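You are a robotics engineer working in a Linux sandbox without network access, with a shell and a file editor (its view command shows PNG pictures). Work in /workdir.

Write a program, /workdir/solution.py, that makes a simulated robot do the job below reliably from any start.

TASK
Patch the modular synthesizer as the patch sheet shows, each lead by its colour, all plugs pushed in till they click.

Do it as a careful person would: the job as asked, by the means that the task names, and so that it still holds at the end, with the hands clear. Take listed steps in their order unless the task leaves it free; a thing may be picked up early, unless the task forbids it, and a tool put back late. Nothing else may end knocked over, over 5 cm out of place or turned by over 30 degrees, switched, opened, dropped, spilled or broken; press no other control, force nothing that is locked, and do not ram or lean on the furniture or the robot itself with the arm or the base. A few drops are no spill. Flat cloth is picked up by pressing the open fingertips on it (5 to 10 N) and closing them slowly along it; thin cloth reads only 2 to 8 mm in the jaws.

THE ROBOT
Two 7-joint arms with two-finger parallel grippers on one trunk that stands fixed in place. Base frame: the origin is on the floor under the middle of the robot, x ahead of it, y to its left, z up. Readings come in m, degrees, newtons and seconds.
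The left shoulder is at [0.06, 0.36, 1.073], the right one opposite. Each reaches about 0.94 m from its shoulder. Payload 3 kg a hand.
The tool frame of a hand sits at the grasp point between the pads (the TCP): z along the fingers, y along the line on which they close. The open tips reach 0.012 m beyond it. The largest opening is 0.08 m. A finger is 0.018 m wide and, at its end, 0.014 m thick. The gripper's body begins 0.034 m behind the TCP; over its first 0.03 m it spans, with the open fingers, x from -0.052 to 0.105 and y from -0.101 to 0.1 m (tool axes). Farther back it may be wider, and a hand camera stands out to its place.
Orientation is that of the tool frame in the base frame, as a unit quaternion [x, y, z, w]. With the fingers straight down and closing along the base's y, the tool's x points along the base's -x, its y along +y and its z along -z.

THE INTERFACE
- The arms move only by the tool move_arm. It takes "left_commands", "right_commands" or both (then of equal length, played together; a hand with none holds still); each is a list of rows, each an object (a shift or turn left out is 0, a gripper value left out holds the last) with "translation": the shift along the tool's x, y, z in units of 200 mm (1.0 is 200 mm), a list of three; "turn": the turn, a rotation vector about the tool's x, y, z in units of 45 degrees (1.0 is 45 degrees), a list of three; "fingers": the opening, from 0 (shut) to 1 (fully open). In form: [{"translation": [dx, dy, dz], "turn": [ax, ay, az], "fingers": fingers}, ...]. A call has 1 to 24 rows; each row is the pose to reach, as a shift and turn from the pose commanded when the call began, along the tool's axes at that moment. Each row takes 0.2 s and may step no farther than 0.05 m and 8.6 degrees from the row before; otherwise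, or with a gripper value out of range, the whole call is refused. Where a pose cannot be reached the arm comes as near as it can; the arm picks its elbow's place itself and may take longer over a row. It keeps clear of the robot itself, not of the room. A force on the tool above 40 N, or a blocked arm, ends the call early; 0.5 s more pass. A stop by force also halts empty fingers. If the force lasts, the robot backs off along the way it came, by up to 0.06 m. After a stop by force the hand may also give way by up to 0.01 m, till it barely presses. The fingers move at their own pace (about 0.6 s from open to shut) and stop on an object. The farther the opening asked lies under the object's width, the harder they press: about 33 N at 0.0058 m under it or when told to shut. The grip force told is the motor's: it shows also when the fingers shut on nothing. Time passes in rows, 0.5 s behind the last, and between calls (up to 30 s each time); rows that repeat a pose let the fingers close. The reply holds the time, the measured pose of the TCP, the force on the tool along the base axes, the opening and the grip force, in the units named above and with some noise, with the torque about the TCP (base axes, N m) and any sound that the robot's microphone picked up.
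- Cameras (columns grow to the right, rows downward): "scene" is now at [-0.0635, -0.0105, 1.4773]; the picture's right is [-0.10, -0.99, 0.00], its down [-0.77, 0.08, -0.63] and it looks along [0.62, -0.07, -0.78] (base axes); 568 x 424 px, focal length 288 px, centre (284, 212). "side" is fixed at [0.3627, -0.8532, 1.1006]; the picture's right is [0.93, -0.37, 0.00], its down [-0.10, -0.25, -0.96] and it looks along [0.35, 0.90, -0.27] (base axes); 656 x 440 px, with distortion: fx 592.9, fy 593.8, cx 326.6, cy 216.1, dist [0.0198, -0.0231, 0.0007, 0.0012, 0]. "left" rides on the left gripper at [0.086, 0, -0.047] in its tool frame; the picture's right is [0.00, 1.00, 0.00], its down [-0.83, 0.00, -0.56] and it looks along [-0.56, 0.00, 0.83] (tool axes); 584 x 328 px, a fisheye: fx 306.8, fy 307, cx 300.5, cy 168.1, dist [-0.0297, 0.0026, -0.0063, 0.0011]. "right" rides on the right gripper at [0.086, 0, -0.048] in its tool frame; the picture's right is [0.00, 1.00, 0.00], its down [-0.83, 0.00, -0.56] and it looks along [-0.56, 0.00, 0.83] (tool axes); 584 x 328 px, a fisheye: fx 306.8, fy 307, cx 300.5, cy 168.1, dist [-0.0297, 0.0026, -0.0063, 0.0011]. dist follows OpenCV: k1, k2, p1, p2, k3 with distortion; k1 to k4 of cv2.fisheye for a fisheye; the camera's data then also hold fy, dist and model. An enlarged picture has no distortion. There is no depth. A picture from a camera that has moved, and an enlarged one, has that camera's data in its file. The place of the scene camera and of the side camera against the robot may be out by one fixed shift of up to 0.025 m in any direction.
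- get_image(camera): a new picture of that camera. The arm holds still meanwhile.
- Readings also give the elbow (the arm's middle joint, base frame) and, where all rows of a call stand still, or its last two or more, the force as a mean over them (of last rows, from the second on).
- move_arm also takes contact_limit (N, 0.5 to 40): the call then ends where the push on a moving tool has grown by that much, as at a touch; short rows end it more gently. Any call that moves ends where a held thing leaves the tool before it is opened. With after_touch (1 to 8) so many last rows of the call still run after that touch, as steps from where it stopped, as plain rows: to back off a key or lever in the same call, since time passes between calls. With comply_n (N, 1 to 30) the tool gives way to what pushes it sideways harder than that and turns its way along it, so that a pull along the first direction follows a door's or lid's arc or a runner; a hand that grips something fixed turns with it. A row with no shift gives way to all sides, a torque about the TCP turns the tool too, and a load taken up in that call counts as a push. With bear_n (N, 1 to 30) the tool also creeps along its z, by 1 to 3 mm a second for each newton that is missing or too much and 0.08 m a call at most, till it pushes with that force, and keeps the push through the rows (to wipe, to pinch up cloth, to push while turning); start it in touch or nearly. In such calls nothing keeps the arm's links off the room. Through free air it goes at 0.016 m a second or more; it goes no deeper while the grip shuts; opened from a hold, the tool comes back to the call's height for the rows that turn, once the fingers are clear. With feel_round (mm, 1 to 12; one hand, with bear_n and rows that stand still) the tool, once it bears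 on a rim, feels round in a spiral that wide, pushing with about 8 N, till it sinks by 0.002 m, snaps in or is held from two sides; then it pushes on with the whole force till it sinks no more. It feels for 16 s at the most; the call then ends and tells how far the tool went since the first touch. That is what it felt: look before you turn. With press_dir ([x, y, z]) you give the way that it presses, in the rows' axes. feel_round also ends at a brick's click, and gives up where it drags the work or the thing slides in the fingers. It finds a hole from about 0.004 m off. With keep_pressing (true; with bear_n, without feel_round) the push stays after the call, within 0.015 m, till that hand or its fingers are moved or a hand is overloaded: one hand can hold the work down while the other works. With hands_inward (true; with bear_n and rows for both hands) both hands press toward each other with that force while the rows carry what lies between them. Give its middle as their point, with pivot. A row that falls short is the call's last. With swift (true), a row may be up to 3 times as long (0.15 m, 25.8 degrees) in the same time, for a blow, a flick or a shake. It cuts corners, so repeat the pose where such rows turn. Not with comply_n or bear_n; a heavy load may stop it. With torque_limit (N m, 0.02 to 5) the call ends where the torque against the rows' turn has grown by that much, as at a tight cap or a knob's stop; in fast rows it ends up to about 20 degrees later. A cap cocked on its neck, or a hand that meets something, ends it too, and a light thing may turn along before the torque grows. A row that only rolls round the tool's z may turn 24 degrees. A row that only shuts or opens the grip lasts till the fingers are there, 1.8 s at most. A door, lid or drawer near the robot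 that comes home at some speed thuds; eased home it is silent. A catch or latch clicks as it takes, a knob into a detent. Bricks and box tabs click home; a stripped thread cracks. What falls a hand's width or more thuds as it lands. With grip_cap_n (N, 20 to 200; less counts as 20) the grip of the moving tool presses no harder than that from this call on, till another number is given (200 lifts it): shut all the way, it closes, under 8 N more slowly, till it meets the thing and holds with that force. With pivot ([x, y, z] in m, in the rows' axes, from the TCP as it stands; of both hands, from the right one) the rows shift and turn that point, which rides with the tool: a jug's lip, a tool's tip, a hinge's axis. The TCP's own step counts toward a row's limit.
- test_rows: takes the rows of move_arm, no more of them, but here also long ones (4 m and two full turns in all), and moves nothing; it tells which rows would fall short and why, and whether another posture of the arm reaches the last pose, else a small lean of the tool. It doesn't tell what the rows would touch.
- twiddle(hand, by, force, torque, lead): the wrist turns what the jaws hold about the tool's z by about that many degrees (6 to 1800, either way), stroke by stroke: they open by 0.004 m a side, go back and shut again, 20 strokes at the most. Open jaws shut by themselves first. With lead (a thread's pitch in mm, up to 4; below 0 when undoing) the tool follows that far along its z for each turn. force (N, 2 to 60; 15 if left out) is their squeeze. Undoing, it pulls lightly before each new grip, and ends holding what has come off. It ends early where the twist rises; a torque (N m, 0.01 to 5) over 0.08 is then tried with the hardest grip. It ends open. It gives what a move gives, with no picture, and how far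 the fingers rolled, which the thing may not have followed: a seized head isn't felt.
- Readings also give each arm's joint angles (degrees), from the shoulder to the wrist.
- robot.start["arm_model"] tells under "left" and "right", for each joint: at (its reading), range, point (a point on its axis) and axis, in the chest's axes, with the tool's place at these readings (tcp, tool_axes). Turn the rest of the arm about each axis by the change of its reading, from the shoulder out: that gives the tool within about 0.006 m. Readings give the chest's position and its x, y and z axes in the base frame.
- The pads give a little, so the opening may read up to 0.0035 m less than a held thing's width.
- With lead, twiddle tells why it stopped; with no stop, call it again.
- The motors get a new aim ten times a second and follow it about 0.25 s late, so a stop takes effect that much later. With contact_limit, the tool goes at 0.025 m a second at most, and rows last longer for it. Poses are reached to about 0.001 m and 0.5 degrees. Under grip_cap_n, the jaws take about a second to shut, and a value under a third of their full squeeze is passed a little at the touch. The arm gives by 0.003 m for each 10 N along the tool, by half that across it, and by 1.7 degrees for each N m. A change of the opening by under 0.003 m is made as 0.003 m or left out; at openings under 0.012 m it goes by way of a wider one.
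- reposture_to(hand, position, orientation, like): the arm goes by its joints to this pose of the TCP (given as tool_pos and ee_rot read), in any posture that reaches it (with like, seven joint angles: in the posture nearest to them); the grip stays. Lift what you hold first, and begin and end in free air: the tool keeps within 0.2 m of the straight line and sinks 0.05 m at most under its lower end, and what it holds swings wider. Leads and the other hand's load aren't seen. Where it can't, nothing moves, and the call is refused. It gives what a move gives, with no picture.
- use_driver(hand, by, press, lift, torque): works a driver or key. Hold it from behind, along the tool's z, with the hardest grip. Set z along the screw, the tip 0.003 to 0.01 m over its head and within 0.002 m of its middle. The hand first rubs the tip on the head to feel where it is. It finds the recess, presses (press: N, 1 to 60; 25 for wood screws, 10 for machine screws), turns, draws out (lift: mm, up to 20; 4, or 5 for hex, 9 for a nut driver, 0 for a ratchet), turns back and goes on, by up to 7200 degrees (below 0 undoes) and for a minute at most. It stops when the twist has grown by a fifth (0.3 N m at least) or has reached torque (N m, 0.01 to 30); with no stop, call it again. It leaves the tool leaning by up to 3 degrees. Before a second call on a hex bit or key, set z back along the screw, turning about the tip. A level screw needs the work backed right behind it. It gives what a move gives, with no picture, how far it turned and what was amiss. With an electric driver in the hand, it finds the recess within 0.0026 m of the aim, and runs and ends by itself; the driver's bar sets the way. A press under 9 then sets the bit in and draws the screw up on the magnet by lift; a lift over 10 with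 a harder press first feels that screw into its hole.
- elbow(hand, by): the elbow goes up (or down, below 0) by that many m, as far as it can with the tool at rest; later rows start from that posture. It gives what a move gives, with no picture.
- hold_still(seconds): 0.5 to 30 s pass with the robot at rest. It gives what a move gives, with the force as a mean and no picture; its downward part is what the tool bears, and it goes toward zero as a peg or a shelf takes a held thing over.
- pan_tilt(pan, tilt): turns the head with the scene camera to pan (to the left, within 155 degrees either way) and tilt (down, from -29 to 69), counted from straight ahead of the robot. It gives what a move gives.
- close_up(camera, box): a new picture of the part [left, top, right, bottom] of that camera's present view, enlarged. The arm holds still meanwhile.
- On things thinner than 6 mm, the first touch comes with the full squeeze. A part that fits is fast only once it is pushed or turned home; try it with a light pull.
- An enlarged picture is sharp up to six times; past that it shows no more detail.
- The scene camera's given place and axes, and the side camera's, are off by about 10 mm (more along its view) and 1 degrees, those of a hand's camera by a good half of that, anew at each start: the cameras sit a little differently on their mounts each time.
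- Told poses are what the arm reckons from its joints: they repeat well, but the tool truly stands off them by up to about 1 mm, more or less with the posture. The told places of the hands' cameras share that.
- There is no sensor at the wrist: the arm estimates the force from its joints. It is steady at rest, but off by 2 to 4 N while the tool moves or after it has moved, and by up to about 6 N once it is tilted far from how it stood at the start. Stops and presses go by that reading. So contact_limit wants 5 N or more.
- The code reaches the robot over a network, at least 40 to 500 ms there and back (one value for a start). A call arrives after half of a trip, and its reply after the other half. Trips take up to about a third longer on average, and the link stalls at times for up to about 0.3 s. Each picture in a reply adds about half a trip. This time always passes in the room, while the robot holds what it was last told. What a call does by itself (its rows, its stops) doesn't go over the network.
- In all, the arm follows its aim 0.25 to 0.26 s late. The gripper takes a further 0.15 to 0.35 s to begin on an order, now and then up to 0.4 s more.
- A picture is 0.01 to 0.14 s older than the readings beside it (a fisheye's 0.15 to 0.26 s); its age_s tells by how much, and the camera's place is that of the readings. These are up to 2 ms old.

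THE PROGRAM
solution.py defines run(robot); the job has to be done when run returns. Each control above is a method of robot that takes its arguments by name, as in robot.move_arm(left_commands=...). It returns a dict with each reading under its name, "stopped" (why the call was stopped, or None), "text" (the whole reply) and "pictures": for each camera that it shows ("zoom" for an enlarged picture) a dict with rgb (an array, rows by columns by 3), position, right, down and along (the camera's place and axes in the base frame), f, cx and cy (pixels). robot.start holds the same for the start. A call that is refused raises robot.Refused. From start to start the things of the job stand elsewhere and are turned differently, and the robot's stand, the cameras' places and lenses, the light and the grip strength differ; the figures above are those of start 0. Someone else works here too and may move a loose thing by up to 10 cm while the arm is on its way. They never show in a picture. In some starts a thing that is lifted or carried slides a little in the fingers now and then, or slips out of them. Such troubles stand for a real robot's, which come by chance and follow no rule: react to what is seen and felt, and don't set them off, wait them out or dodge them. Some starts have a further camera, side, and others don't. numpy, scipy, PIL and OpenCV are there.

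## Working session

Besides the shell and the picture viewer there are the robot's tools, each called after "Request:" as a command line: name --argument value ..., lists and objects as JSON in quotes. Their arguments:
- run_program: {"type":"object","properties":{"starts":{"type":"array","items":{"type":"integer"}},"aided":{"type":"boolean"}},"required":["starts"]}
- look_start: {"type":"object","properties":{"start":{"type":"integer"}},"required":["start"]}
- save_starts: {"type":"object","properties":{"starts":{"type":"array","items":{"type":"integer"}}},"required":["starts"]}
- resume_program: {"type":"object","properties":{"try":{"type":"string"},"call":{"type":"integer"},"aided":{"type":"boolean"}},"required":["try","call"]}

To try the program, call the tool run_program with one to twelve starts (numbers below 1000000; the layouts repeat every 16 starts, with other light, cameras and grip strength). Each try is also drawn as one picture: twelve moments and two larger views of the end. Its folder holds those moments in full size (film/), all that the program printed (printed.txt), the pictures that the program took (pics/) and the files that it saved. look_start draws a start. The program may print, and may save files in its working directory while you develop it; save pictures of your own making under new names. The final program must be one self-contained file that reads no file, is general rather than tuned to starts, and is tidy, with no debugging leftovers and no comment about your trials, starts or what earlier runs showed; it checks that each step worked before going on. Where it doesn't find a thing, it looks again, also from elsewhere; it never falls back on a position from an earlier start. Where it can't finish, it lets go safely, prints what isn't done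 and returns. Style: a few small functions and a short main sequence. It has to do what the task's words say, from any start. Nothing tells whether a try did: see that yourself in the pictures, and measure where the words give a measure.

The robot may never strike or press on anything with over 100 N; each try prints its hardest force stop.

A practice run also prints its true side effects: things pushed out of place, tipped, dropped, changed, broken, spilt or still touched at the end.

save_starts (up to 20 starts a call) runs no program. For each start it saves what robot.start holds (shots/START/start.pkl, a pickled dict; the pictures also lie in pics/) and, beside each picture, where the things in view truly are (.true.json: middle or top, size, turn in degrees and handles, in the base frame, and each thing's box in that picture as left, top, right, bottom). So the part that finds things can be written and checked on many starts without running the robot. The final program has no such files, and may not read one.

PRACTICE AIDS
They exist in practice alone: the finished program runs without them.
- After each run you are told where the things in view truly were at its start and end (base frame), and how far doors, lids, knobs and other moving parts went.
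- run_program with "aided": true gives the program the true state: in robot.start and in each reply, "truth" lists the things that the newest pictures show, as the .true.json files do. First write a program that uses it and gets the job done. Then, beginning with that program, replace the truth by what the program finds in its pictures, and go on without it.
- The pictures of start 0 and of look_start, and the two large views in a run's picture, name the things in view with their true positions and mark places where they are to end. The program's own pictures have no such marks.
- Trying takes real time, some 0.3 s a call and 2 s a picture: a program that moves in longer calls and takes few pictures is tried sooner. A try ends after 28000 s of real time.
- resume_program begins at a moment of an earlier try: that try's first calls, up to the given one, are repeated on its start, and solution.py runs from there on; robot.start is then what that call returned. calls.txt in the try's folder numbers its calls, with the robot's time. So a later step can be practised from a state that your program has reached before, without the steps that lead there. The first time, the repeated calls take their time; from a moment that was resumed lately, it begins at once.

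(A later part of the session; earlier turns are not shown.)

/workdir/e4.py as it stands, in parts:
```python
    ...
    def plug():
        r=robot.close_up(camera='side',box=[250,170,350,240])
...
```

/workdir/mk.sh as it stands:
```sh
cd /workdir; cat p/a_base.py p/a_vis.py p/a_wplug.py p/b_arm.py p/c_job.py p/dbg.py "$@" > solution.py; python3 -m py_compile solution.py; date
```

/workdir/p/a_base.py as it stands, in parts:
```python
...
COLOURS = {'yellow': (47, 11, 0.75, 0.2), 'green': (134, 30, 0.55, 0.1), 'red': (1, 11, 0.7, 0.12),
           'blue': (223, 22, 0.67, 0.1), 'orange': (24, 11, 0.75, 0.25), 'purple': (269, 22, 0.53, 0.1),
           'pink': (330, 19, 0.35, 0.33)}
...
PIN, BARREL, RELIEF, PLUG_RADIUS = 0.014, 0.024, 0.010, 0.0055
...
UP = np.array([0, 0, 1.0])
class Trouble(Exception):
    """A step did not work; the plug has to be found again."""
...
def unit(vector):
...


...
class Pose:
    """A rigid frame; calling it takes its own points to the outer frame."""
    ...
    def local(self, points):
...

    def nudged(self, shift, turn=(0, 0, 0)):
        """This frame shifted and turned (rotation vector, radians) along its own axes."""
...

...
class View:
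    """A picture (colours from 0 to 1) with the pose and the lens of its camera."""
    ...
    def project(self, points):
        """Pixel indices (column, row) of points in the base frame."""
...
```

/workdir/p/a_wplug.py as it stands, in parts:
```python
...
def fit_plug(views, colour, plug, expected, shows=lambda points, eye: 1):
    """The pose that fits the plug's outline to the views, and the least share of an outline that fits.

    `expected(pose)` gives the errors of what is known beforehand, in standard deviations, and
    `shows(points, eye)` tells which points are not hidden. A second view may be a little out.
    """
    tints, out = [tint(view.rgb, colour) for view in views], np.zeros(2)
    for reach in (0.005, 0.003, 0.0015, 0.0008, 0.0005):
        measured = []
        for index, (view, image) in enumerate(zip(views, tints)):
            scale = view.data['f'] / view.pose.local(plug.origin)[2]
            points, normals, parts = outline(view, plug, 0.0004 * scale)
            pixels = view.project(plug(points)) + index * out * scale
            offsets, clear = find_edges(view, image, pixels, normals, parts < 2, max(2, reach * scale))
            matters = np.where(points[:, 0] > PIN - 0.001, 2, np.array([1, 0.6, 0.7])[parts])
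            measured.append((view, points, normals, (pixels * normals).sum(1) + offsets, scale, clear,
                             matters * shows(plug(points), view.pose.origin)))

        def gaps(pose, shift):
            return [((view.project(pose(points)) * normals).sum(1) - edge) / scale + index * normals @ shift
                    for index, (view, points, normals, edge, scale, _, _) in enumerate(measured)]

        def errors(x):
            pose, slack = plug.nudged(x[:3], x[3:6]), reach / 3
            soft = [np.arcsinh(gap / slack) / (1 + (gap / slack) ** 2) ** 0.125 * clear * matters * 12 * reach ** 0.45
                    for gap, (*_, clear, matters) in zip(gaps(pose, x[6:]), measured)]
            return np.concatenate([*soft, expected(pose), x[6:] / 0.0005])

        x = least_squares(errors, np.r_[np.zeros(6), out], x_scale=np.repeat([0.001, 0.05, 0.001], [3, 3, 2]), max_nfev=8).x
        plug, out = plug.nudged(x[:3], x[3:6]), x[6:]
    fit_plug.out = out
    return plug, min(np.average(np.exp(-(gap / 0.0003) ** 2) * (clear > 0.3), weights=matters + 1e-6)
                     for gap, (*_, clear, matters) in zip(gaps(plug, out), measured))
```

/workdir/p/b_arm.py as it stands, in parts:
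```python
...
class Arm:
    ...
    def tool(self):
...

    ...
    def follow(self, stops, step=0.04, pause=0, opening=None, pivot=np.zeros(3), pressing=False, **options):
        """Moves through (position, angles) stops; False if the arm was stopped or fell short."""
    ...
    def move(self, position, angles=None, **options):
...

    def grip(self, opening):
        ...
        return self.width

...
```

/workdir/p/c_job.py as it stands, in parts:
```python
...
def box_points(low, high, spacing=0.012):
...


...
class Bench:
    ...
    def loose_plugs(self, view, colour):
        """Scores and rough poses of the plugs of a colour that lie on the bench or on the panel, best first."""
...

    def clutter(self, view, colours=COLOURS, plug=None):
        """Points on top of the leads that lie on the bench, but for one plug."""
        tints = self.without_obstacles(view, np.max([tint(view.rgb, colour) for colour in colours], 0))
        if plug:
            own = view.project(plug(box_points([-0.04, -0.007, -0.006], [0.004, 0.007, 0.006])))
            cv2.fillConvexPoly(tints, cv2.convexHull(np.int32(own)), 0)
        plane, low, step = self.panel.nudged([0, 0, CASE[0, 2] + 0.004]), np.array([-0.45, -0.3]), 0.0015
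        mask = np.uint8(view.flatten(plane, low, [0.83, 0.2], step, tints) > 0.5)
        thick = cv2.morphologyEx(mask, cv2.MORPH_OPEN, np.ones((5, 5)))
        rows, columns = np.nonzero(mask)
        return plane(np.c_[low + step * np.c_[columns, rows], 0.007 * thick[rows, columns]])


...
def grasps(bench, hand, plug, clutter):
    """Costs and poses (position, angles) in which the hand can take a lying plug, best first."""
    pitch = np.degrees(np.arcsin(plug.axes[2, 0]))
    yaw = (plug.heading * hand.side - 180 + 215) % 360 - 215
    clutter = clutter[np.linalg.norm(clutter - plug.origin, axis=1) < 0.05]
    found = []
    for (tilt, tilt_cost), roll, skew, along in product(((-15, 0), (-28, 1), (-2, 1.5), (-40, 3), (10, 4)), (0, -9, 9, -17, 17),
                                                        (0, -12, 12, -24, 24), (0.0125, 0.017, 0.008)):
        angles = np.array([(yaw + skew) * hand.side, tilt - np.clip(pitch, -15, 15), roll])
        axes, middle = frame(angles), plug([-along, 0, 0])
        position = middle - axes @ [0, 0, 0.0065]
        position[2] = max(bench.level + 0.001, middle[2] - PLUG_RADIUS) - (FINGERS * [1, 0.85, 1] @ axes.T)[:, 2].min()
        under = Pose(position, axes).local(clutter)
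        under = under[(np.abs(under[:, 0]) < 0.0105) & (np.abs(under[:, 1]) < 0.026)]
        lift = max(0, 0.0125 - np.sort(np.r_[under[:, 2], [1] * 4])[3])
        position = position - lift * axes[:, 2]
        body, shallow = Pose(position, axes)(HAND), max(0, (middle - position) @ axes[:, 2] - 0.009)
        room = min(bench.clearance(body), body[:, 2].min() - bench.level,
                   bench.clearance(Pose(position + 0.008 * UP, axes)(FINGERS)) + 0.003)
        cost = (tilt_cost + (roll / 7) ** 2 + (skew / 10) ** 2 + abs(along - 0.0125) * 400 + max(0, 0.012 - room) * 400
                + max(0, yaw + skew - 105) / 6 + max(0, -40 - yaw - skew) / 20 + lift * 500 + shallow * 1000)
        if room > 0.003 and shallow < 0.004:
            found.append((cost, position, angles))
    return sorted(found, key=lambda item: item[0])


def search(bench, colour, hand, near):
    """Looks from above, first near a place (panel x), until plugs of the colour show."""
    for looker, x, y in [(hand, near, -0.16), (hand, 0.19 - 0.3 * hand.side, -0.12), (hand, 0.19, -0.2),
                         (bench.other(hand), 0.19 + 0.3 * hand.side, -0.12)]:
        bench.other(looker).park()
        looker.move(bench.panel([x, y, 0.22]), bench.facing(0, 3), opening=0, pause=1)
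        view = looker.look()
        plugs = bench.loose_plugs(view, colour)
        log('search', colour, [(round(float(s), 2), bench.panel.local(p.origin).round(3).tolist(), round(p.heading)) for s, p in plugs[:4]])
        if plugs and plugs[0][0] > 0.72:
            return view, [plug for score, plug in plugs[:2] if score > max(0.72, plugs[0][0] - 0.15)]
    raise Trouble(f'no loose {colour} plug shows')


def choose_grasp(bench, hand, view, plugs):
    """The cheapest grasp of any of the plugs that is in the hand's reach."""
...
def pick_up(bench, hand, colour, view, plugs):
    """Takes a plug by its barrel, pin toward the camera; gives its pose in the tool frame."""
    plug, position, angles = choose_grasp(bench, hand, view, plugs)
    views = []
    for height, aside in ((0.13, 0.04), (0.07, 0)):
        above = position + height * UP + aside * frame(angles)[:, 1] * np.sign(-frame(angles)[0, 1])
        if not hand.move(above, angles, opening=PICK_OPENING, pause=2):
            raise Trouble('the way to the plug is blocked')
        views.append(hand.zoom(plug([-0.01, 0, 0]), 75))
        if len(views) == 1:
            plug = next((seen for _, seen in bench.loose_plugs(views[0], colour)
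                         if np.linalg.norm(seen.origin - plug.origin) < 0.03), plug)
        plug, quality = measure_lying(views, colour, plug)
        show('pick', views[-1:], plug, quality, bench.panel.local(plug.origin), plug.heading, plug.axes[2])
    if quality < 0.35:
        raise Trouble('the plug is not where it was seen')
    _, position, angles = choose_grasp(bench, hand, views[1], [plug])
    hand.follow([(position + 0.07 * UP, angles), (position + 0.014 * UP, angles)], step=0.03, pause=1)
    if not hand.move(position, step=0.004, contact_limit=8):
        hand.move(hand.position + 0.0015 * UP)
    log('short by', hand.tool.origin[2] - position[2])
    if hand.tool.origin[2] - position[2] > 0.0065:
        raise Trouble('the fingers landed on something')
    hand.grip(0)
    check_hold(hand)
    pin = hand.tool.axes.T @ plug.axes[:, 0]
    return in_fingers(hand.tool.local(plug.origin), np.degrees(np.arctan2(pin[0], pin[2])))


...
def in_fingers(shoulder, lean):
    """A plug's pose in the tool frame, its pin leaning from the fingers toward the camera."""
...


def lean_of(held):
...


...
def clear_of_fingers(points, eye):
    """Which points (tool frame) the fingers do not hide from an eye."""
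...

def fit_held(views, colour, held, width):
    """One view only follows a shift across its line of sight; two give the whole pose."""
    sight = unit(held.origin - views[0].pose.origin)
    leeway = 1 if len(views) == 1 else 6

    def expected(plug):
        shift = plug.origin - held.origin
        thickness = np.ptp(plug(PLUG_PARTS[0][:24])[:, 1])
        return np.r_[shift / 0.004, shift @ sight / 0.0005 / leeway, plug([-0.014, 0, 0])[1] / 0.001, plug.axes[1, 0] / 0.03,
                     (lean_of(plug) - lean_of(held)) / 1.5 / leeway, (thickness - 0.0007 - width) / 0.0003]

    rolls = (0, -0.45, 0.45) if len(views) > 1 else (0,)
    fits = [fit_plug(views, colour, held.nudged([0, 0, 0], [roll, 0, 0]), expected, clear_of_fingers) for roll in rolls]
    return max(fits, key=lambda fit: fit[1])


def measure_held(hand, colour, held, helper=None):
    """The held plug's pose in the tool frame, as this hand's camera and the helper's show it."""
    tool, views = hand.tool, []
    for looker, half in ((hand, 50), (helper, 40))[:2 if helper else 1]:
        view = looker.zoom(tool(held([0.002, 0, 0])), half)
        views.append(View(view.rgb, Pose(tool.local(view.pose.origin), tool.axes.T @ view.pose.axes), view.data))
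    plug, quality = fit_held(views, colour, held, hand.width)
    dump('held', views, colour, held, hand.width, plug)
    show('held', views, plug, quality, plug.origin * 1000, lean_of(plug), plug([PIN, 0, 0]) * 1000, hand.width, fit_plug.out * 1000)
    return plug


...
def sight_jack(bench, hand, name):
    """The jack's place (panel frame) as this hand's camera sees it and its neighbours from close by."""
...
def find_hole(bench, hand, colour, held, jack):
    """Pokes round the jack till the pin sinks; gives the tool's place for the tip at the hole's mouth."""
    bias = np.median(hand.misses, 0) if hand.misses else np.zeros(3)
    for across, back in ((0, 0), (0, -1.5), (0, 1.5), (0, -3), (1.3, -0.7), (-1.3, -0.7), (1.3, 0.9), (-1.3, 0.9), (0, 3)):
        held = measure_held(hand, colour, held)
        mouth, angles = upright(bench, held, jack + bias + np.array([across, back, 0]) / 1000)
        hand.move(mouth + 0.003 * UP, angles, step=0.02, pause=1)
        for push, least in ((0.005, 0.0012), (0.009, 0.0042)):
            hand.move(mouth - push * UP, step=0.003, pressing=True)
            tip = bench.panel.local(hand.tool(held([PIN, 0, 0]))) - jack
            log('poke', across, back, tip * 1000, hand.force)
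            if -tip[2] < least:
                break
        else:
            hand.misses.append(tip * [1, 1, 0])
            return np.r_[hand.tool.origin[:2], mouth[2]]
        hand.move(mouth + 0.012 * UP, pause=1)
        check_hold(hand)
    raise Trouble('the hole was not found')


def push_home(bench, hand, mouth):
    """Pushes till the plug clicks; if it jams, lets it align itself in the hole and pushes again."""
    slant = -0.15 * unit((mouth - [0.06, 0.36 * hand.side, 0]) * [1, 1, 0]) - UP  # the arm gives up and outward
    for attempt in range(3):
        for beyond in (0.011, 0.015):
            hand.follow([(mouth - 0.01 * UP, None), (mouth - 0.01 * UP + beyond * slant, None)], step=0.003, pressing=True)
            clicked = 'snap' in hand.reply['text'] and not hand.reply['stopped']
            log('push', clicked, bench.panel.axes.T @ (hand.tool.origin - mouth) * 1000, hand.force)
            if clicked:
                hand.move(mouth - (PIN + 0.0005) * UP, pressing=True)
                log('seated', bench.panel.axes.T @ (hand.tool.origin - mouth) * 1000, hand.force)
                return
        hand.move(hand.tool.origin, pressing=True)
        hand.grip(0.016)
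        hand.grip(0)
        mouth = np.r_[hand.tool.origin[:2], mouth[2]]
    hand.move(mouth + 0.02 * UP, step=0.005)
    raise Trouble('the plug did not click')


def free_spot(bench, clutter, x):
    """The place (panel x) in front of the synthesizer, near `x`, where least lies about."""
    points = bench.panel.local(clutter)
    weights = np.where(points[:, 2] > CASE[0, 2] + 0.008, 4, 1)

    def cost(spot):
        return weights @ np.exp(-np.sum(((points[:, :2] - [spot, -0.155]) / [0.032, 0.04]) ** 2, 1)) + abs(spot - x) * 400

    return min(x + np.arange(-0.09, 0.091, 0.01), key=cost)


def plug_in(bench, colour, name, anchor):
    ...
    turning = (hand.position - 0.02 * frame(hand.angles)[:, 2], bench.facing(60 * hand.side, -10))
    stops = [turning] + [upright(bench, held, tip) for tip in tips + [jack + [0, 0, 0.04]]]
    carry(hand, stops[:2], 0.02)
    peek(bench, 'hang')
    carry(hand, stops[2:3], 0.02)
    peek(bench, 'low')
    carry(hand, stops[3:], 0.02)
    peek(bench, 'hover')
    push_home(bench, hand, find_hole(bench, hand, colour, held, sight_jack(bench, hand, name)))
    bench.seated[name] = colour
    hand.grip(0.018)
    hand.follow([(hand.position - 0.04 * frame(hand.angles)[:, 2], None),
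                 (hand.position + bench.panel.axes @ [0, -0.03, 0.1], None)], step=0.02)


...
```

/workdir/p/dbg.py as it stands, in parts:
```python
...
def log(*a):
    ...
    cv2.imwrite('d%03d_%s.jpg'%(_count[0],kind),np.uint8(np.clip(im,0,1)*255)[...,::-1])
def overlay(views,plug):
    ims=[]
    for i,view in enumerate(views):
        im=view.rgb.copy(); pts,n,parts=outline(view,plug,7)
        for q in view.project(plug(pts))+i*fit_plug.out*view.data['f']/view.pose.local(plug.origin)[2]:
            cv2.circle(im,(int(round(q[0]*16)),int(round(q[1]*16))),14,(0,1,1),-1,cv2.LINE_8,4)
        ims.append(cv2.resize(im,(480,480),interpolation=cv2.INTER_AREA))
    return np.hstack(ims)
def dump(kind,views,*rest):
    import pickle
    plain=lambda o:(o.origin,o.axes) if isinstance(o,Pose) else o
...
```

View /workdir/v/m.png

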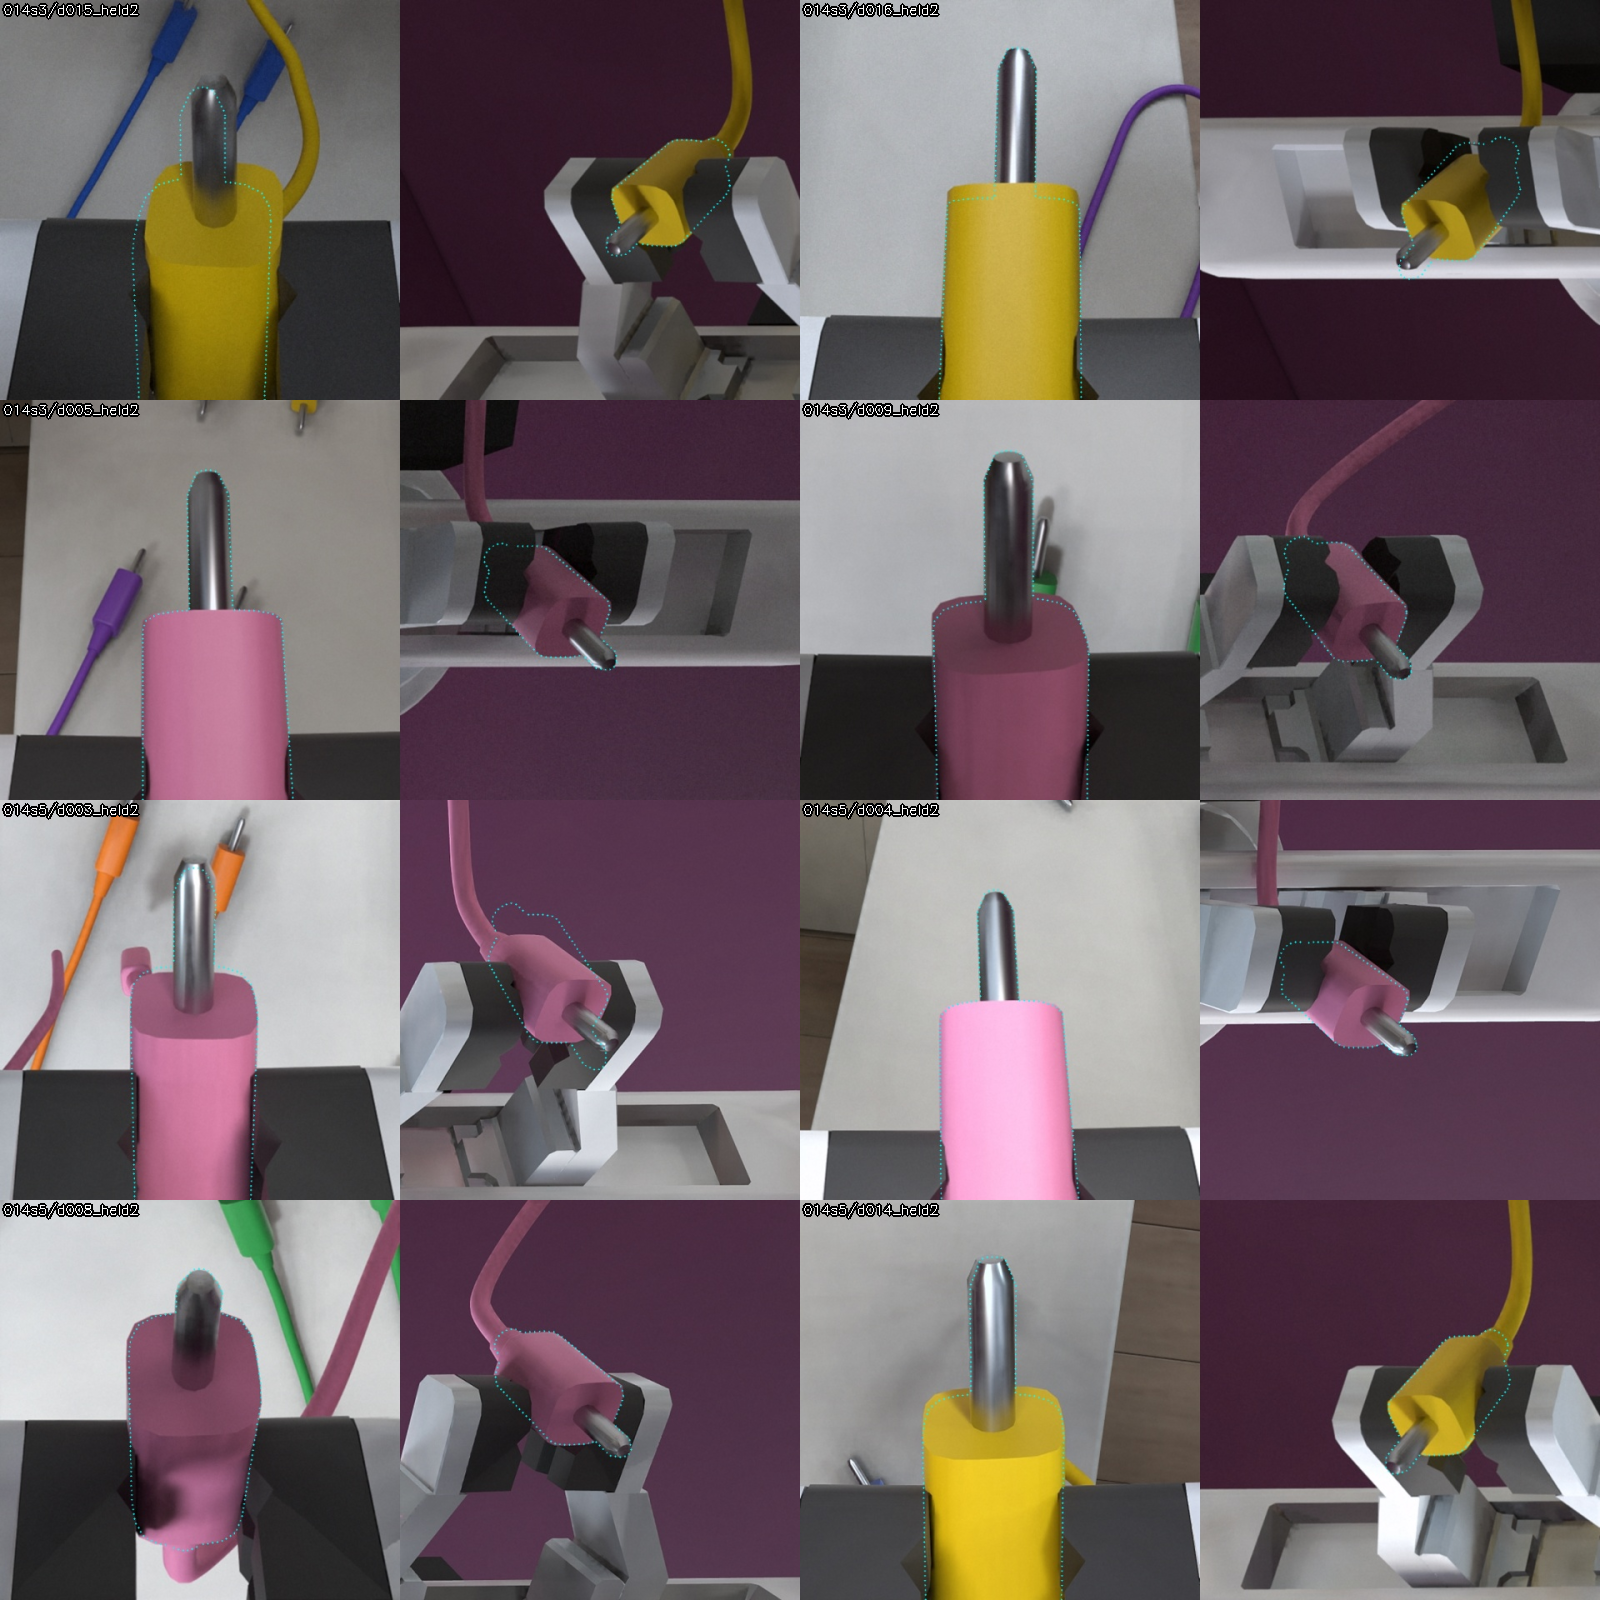

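```bash
cd /workdir && nproc && cat > ft.py <<'EOF'
import glob,pickle,sys,time,os
os.chdir('/workdir')
src=''.join(open(f'p/{n}.py').read() for n in ('a_base','a_vis','a_wplug','b_arm','c_job'))
exec(src)
d=open('p/dbg.py').read(); exec(d[d.index('def overlay'):d.index('def dump')])
np.set_printoptions(precision=2,suppress=True,linewidth=200)
def load(f):
    vs,rest=pickle.load(open(f,'rb'))
    return [View(np.float32(a/255),Pose(*p),d) for a,p,d in vs],[Pose(*r) if isinstance(r,tuple) else r for r in rest]
def sheet(ims,cols,name='v/m.png',w=1600):
    cell=w//cols; rows=[]
    ims=[cv2.resize(i,(cell,int(cell*i.shape[0]/i.shape[1])),interpolation=cv2.INTER_AREA) for i in ims]
    while len(ims)%cols: ims.append(ims[0]*0)
    cv2.imwrite(name,np.uint8(np.clip(np.vstack([np.hstack(ims[i:i+cols]) for i in range(0,len(ims),cols)]),0,1)*255)[...,::-1])
EOF
python3 - <<'EOF'
s=open('/workdir/p/a_wplug.py').read()
s=s.replace("matters = np.where(points[:, 0] > PIN - 0.001, 2, np.array([1, 0.6, 0.7])[parts])",
"matters = np.array([1, 0.6, 0.7 if reach < 0.002 else 0])[parts] * np.where(points[:, 0] > PIN - 0.001, 2, 1)")
s=s.replace("for reach in (0.005, 0.003, 0.0015, 0.0008, 0.0005):","for reach in (0.005, 0.003, 0.002, 0.0013, 0.0008, 0.0005):")
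s=s.replace("    fit_plug.out = out\n","    plug.out = out\n")
open('/workdir/p/a_wplug.py','w').write(s)
for f in ('dbg','c_job'):
    s=open(f'/workdir/p/{f}.py').read().replace('fit_plug.out','plug.out'); open(f'/workdir/p/{f}.py','w').write(s)
EOF
cat > t8.py <<'EOF'
from ft import *
from multiprocessing import Pool
cv2.setNumThreads(1)
def one(f):
    views,(colour,held,width,old)=load(f)
    if len(views)<2: return None
    t=time.process_time(); p,q=fit_held(views,colour,held,width); t=time.process_time()-t
    rng=np.random.default_rng(0); alt=[]
    for i in range(3):
        g=p.nudged(rng.normal(0,0.002,3)*[1,0.3,1]); g=in_fingers(g.origin,lean_of(p)+rng.normal(0,8)); a,qa=fit_held(views,colour,g,width); alt.append((qa,lean_of(a)-lean_of(p),np.linalg.norm(a([PIN,0,0])-p([PIN,0,0]))*1000))
    return f,q,lean_of(held),lean_of(old),lean_of(p),p.origin*1000,t,np.array(alt).T,overlay(views,p)
fs=sorted(sum([glob.glob(f'runs/{a}/k*_held.pkl') for a in sys.argv[1:]],[]))
R=[r for r in Pool().map(one,fs) if r]
for r in R: print(r[0][5:-9],'%.2f prior %.0f old %.1f new %.1f'%r[1:5],r[5].round(1),'%.1fs'%r[6],*r[7].round(1))
sheet([r[-1] for r in sorted(R,key=lambda r:r[1])[:8]],2)
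EOF
OMP_NUM_THREADS=1 python3 t8.py '014_*'
```

```text
2
014_start0/k003 0.81 prior 75 old 67.0 new 67.1 [11.5 -0.5 16.3] 1.0s [0.8 0.8 0.8] [-0.1 -0.  -0.1] [0.  0.1 0. ]
014_start0/k004 0.77 prior 25 old 24.2 new 24.3 [10.3 -0.3 19.5] 1.1s [0.8 0.8 0.8] [ 0.1  0.1 -0. ] [0.1 0.1 0.1]
014_start0/k008 0.77 prior 78 old 75.7 new 76.1 [11.6 -0.2 12. ] 0.9s [0.8 0.8 0.8] [-0.  0. -0.] [0.1 0.1 0. ]
014_start0/k009 0.82 prior 25 old 23.6 new 23.6 [10.6 -0.3 19.2] 1.1s [0.8 0.8 0.8] [ 0.   0.  -0.1] [0.  0.1 0.1]
014_start0/k014 0.68 prior 88 old 83.3 new 83.3 [13.8 -0.   9.7] 0.8s [0.7 0.7 0.7] [-0.   0.1 -0. ] [0.  0.  0.1]
014_start0/k015 0.79 prior 25 old 24.5 new 24.7 [ 9.9 -0.1 18.2] 1.1s [0.8 0.8 0.8] [-0.   0.1 -0.1] [0.  0.1 0.1]
014_start0/k019 0.82 prior 70 old 70.7 new 70.8 [11.4  0.2 11.3] 1.0s [0.8 0.8 0.8] [-0.  0.  0.] [0.1 0.1 0. ]
014_start0/k020 0.82 prior 25 old 24.0 new 24.0 [10.1 -0.6 19.3] 1.0s [0.8 0.8 0.8] [ 0.   0.1 -0. ] [0.  0.1 0.1]
014_start0/k025 0.73 prior 75 old 74.3 new 74.1 [11.9 -0.1 14.1] 0.9s [0.7 0.7 0.7] [-0.  0. -0.] [0.1 0.  0.1]
014_start0/k026 0.81 prior 25 old 24.3 new 24.5 [ 9.8 -0.3 19.2] 1.1s [0.8 0.8 0.8] [ 0.   0.1 -0. ] [0.1 0.1 0.1]
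014_start0/k030 0.77 prior 88 old 86.8 new 81.8 [12.2 -0.2  9.3] 0.9s [0.8 0.8 0.8] [-0. -0. -0.] [0.1 0.1 0. ]
014_start0/k031 0.79 prior 25 old 18.6 new 18.9 [ 7.5  0.1 18.7] 0.6s [0.8 0.8 0.8] [ 0.1  0.1 -0.1] [0.1 0.2 0.1]
014_start3/k004 0.76 prior 88 old 81.6 new 81.4 [11.3  0.8 10.6] 0.6s [0.8 0.8 0.8] [-0.   0.1 -0. ] [0.  0.1 0. ]
014_start3/k005 0.83 prior 25 old 24.0 new 24.3 [ 9.3  0.4 19.9] 0.8s [0.8 0.8 0.8] [ 0.1  0.1 -0. ] [0.1 0.1 0.1]
014_start3/k009 0.85 prior 73 old 68.3 new 68.5 [13.3  0.9  8.9] 0.9s [0.8 0.9 0.8] [-0.1  0.1 -0.1] [0.  0.  0.1]
014_start3/k010 0.82 prior 25 old 24.4 new 24.6 [ 9.9  0.7 19.7] 1.0s [0.8 0.8 0.8] [ 0.  -0.1 -0.1] [0.1 0.  0.1]
014_start3/k015 0.81 prior 88 old 81.3 new 81.0 [10.6  0.1 10.4] 0.8s [0.8 0.8 0.8] [0.  0.1 0. ] [0.1 0.2 0.1]
014_start3/k016 0.91 prior 25 old 30.5 new 24.9 [ 9.1  0.1 21.9] 1.0s [0.9 0.9 0.9] [ 0.  0. -0.] [0.1 0.1 0. ]
014_start3/k020 0.84 prior 70 old 69.6 new 69.6 [11.9 -0.2  9.4] 0.8s [0.9 0.8 0.9] [-0.1  0.1 -0.1] [0.  0.1 0. ]
014_start3/k021 0.81 prior 25 old 24.9 new 25.0 [ 9.8 -0.1 20.4] 0.8s [0.8 0.8 0.8] [ 0.   0.1 -0. ] [0.1 0.1 0. ]
014_start3/k026 0.68 prior 75 old 69.4 new 69.4 [ 9.6 -0.  14.1] 0.7s [0.7 0.7 0.7] [0. 0. 0.] [0.1 0.1 0.1]
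014_start3/k027 0.90 prior 25 old 24.8 new 24.9 [ 9.4 -0.3 21.1] 1.1s [0.9 0.9 0.9] [ 0.   0.1 -0. ] [0.1 0.1 0. ]
014_start3/k031 0.79 prior 75 old 69.4 new 69.7 [11.3 -0.1 14.7] 1.0s [0.8 0.8 0.8] [-0.1  0.  -0.1] [0.  0.1 0. ]
014_start3/k032 0.88 prior 25 old 25.0 new 25.3 [ 9.  -0.1 20.4] 0.8s [0.9 0.9 0.9] [ 0.1  0.1 -0. ] [0.1 0.1 0. ]
014_start5/k003 0.56 prior 75 old 78.8 new 68.1 [ 9.6  0.8 14.5] 0.6s [0.6 0.6 0.6] [-0.   0.1 -0. ] [0.1 0.1 0.1]
014_start5/k004 0.77 prior 25 old 13.0 new 13.2 [ 7.8 -0.  19.7] 0.8s [0.8 0.8 0.8] [ 0.   0.1 -0.1] [0.1 0.1 0. ]
014_start5/k008 0.76 prior 104 old 98.7 new 98.7 [14.1  0.8  9.7] 0.6s [0.8 0.8 0.8] [-0.  0. -0.] [0.  0.1 0. ]
014_start5/k009 0.78 prior 25 old 24.0 new 24.6 [ 8.7  0.3 20. ] 0.6s [0.8 0.8 0.8] [-0.2  0.6 -0.3] [0.1 0.1 0.1]
014_start5/k014 0.75 prior 75 old 69.2 new 69.2 [10.4 -0.8 14.9] 0.5s [0.7 0.8 0.7] [-0.  0. -0.] [0.  0.1 0. ]
014_start5/k015 0.79 prior 25 old 24.4 new 24.6 [ 9.8 -1.  20.4] 0.7s [0.8 0.8 0.8] [ 0.   0.1 -0.1] [0.1 0.1 0. ]
014_start5/k019 0.82 prior 71 old 71.0 new 71.1 [13.4 -0.9 11. ] 0.6s [0.8 0.8 0.8] [ 0.   0.1 -0. ] [0.  0.1 0. ]
014_start5/k020 0.77 prior 25 old 23.8 new 24.1 [ 8.6 -0.9 20.2] 0.7s [0.8 0.8 0.8] [0.2 0.4 0.1] [0.1 0.2 0. ]
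014_start5/k025 0.77 prior 75 old 70.3 new 70.2 [10.3 -0.6 15.2] 0.6s [0.8 0.8 0.8] [-0.  0. -0.] [0.  0.1 0. ]
014_start5/k026 0.78 prior 25 old 24.3 new 24.3 [ 9.6 -0.9 20.2] 0.7s [0.8 0.8 0.8] [0.1 0.2 0.1] [0.1 0.1 0.1]
014_start5/k030 0.81 prior 88 old 83.0 new 82.9 [14.2 -0.5 11. ] 0.8s [0.8 0.8 0.8] [-0.  0. -0.] [0.1 0.  0.1]
014_start5/k031 0.81 prior 25 old 24.0 new 24.3 [ 9.  -0.7 19.3] 0.7s [0.8 0.8 0.8] [ 0.   0.1 -0.1] [0.1 0.1 0.1]
```

View /workdir/v/m.png

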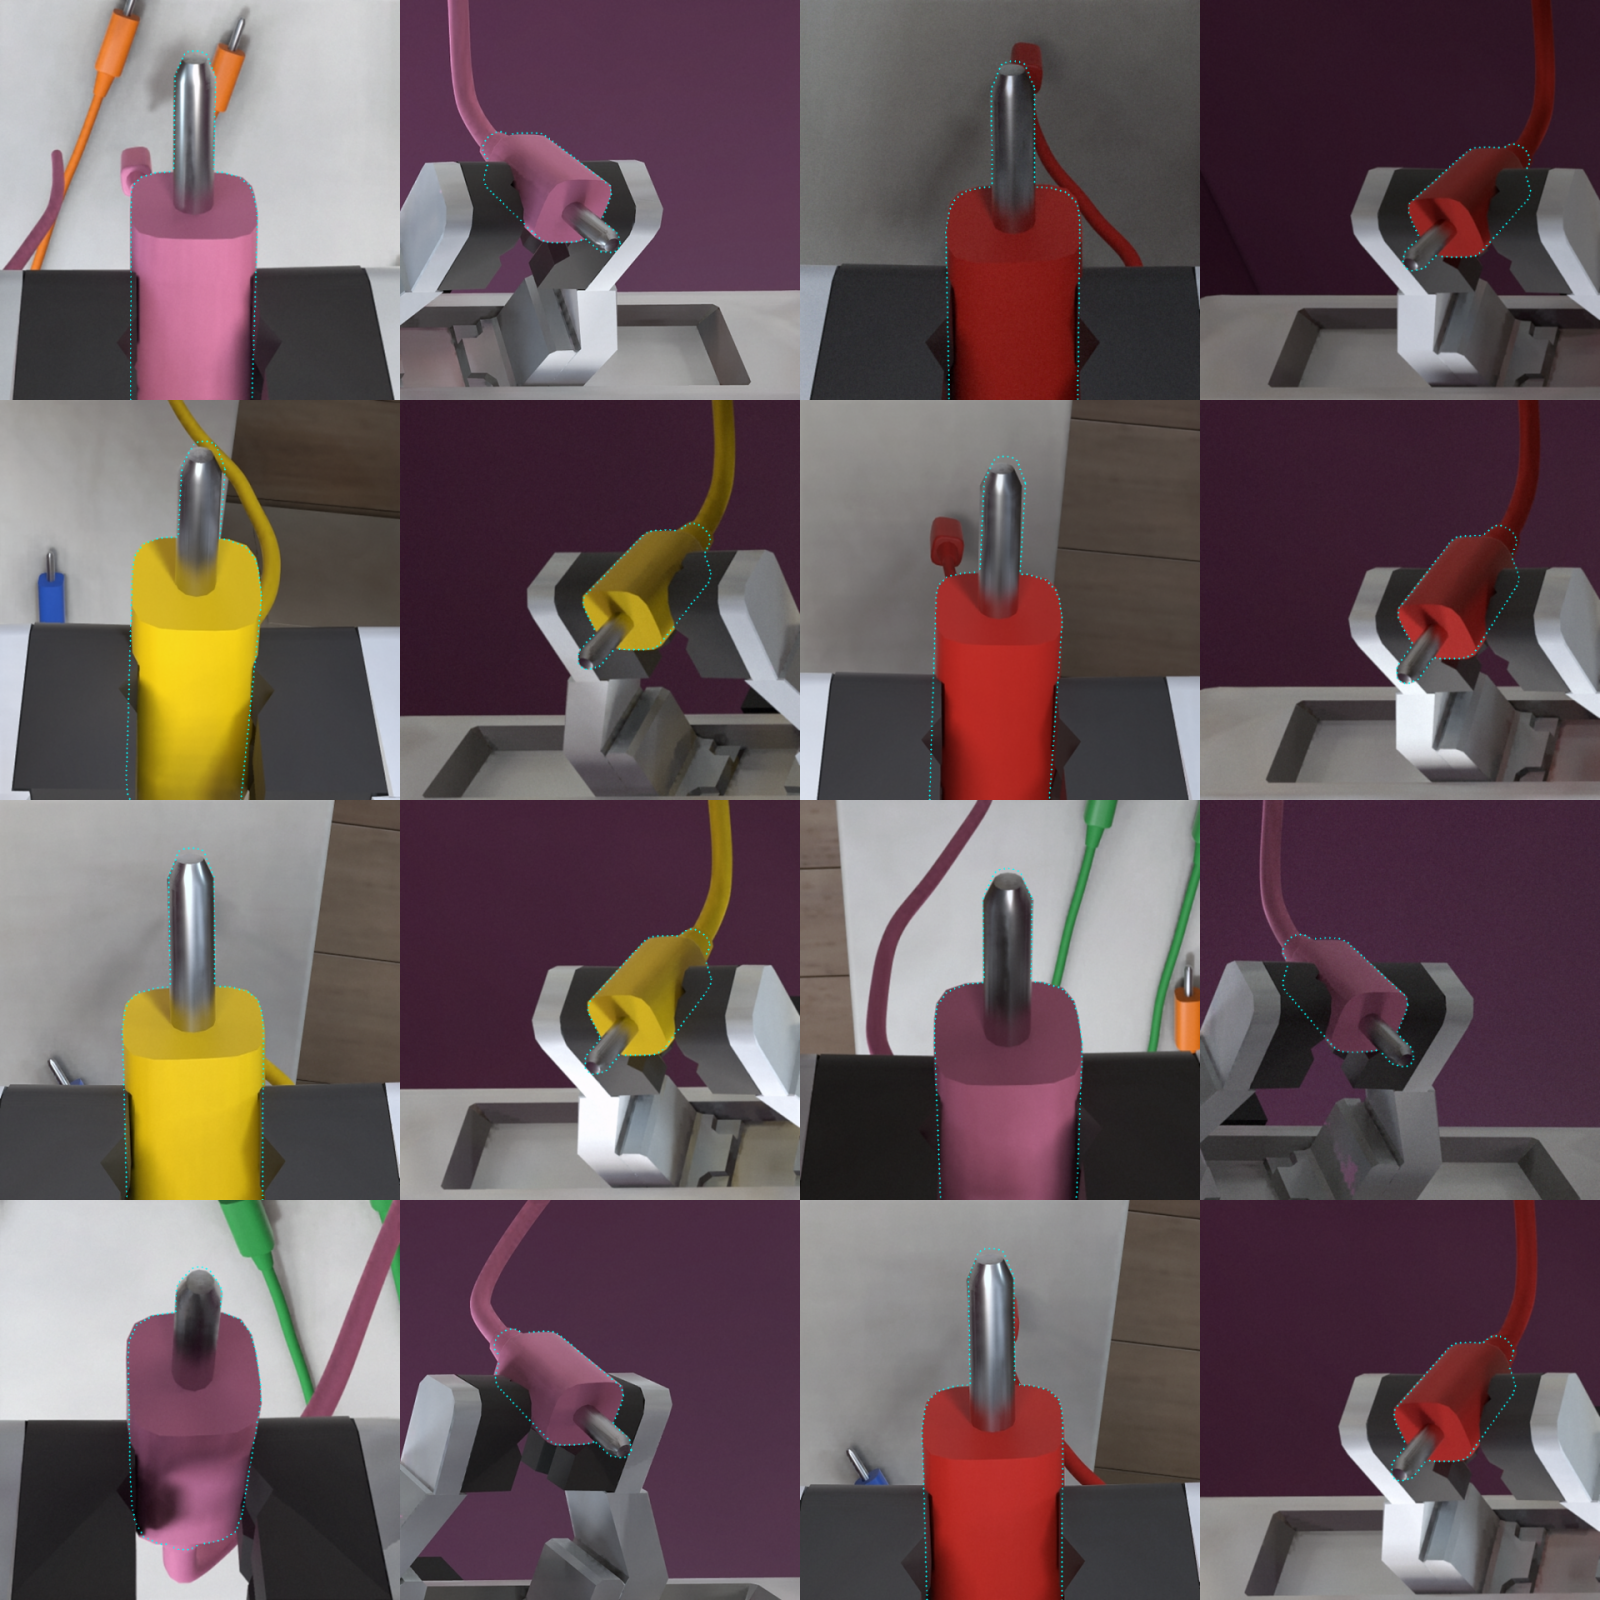

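```bash
cd /workdir && python3 - <<'EOF'
s=open('p/c_job.py').read()
a=s.index('def push_home('); b=s.index('def free_spot(')
s=s[:a]+'''def push_home(bench, hand, colour, held, jack, mouth):
    """Pushes till the plug has clicked and shows seated; if it jams, lets it align itself in the hole."""
    slant = -0.15 * unit((mouth - [0.06, 0.36 * hand.side, 0]) * [1, 1, 0]) - UP  # the arm gives up and outward
    clicked = False
    for beyond in (0.012, 0.013, 0.015, 0.017):
        hand.follow([(mouth - 0.01 * UP, None), (mouth - 0.01 * UP + beyond * slant, None)], step=0.003, pressing=True)
        clicked |= 'snap' in hand.reply['text']
        log('push', clicked, bench.panel.axes.T @ (hand.tool.origin - mouth) * 1000, hand.force)
        hand.move(hand.tool.origin - 0.0005 * UP, pressing=True, pause=1)
        shoulder = hand.tool(measure_held(hand, colour, held, pin_shows=False).origin)
        gap = (bench.panel.local(shoulder) - jack)[2]
        log('gap', round(gap * 1000, 1), hand.force)
        if clicked and gap < 0.0012:
            return
        hand.grip(0.016)
        hand.move(hand.position + (shoulder - hand.tool(held.origin))[2] * UP)
        hand.grip(0)
        mouth = np.r_[hand.tool.origin[:2], mouth[2]]
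    hand.move(mouth + 0.02 * UP, step=0.005)
    raise Trouble('the plug did not click')


'''+s[b:]
s=s.replace("def fit_held(views, colour, held, width):","def fit_held(views, colour, held, width, pin_shows=True):")
s=s.replace("""    rolls = (0, -0.45, 0.45) if len(views) > 1 else (0,)
    fits = [fit_plug(views, colour, held.nudged([0, 0, 0], [roll, 0, 0]), expected, clear_of_fingers) for roll in rolls]
""","""    def shows(points, eye):
        return clear_of_fingers(points, eye) & (pin_shows | (np.linalg.norm(held.local(points)[:, 1:], axis=1) > 0.003))

    rolls = (0, -0.45, 0.45) if len(views) > 1 else (0,)
    fits = [fit_plug(views, colour, held.nudged([0, 0, 0], [roll, 0, 0]), expected, shows) for roll in rolls]
""")
s=s.replace("def measure_held(hand, colour, held, helper=None):","def measure_held(hand, colour, held, helper=None, pin_shows=True):")
s=s.replace("fit_held(views, colour, held, hand.width)","fit_held(views, colour, held, hand.width, pin_shows)")
s=s.replace("            return np.r_[hand.tool.origin[:2], mouth[2]]\n","            return held, np.r_[hand.tool.origin[:2], mouth[2]]\n")
s=s.replace("    push_home(bench, hand, find_hole(bench, hand, colour, held, sight_jack(bench, hand, name)))\n","""    jack = sight_jack(bench, hand, name)
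    held, mouth = find_hole(bench, hand, colour, held, jack)
    push_home(bench, hand, colour, held, jack, mouth)
""")
s=s.replace("        if room > 0.003 and shallow < 0.004:\n","        if room > 0.003:\n")
s=s.replace("lift * 500 + shallow * 1000)","lift * 500 + shallow * 1000 + 20 * (shallow > 0.004))")
s=s.replace("def clutter(self, view, colours=COLOURS, plug=None):","def clutter(self, view, colours=COLOURS, plug=None):")
s=s.replace("            own = view.project(plug(box_points([-0.04, -0.007, -0.006], [0.004, 0.007, 0.006])))\n",
"""            half = PLUG_RADIUS + 0.014 * np.linalg.norm(view.pose.origin - plug.origin)
            own = view.project(plug(box_points([-0.04, -half, -0.006], [0.004, half, 0.006])))
""")
s=s.replace("        plugs = bench.loose_plugs(view, colour)\n","        dump('search', [view], colour, bench.panel, bench.sheet, dict(bench.seated))\n        plugs = bench.loose_plugs(view, colour)\n")
s=s.replace("    _, position, angles = choose_grasp(bench, hand, views[1], [plug])\n","    _, position, angles = choose_grasp(bench, hand, views[1], [plug])\n")
s=s.replace("    if quality < 0.35:\n","    dump('pick', views, colour, bench.panel, bench.sheet, dict(bench.seated), plug)\n    if quality < 0.35:\n")
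open('p/c_job.py','w').write(s)
EOF
cat > x.py <<'EOF'
LIMIT=7
EOF
sh mk.sh x.py
```

```text
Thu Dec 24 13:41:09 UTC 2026
```

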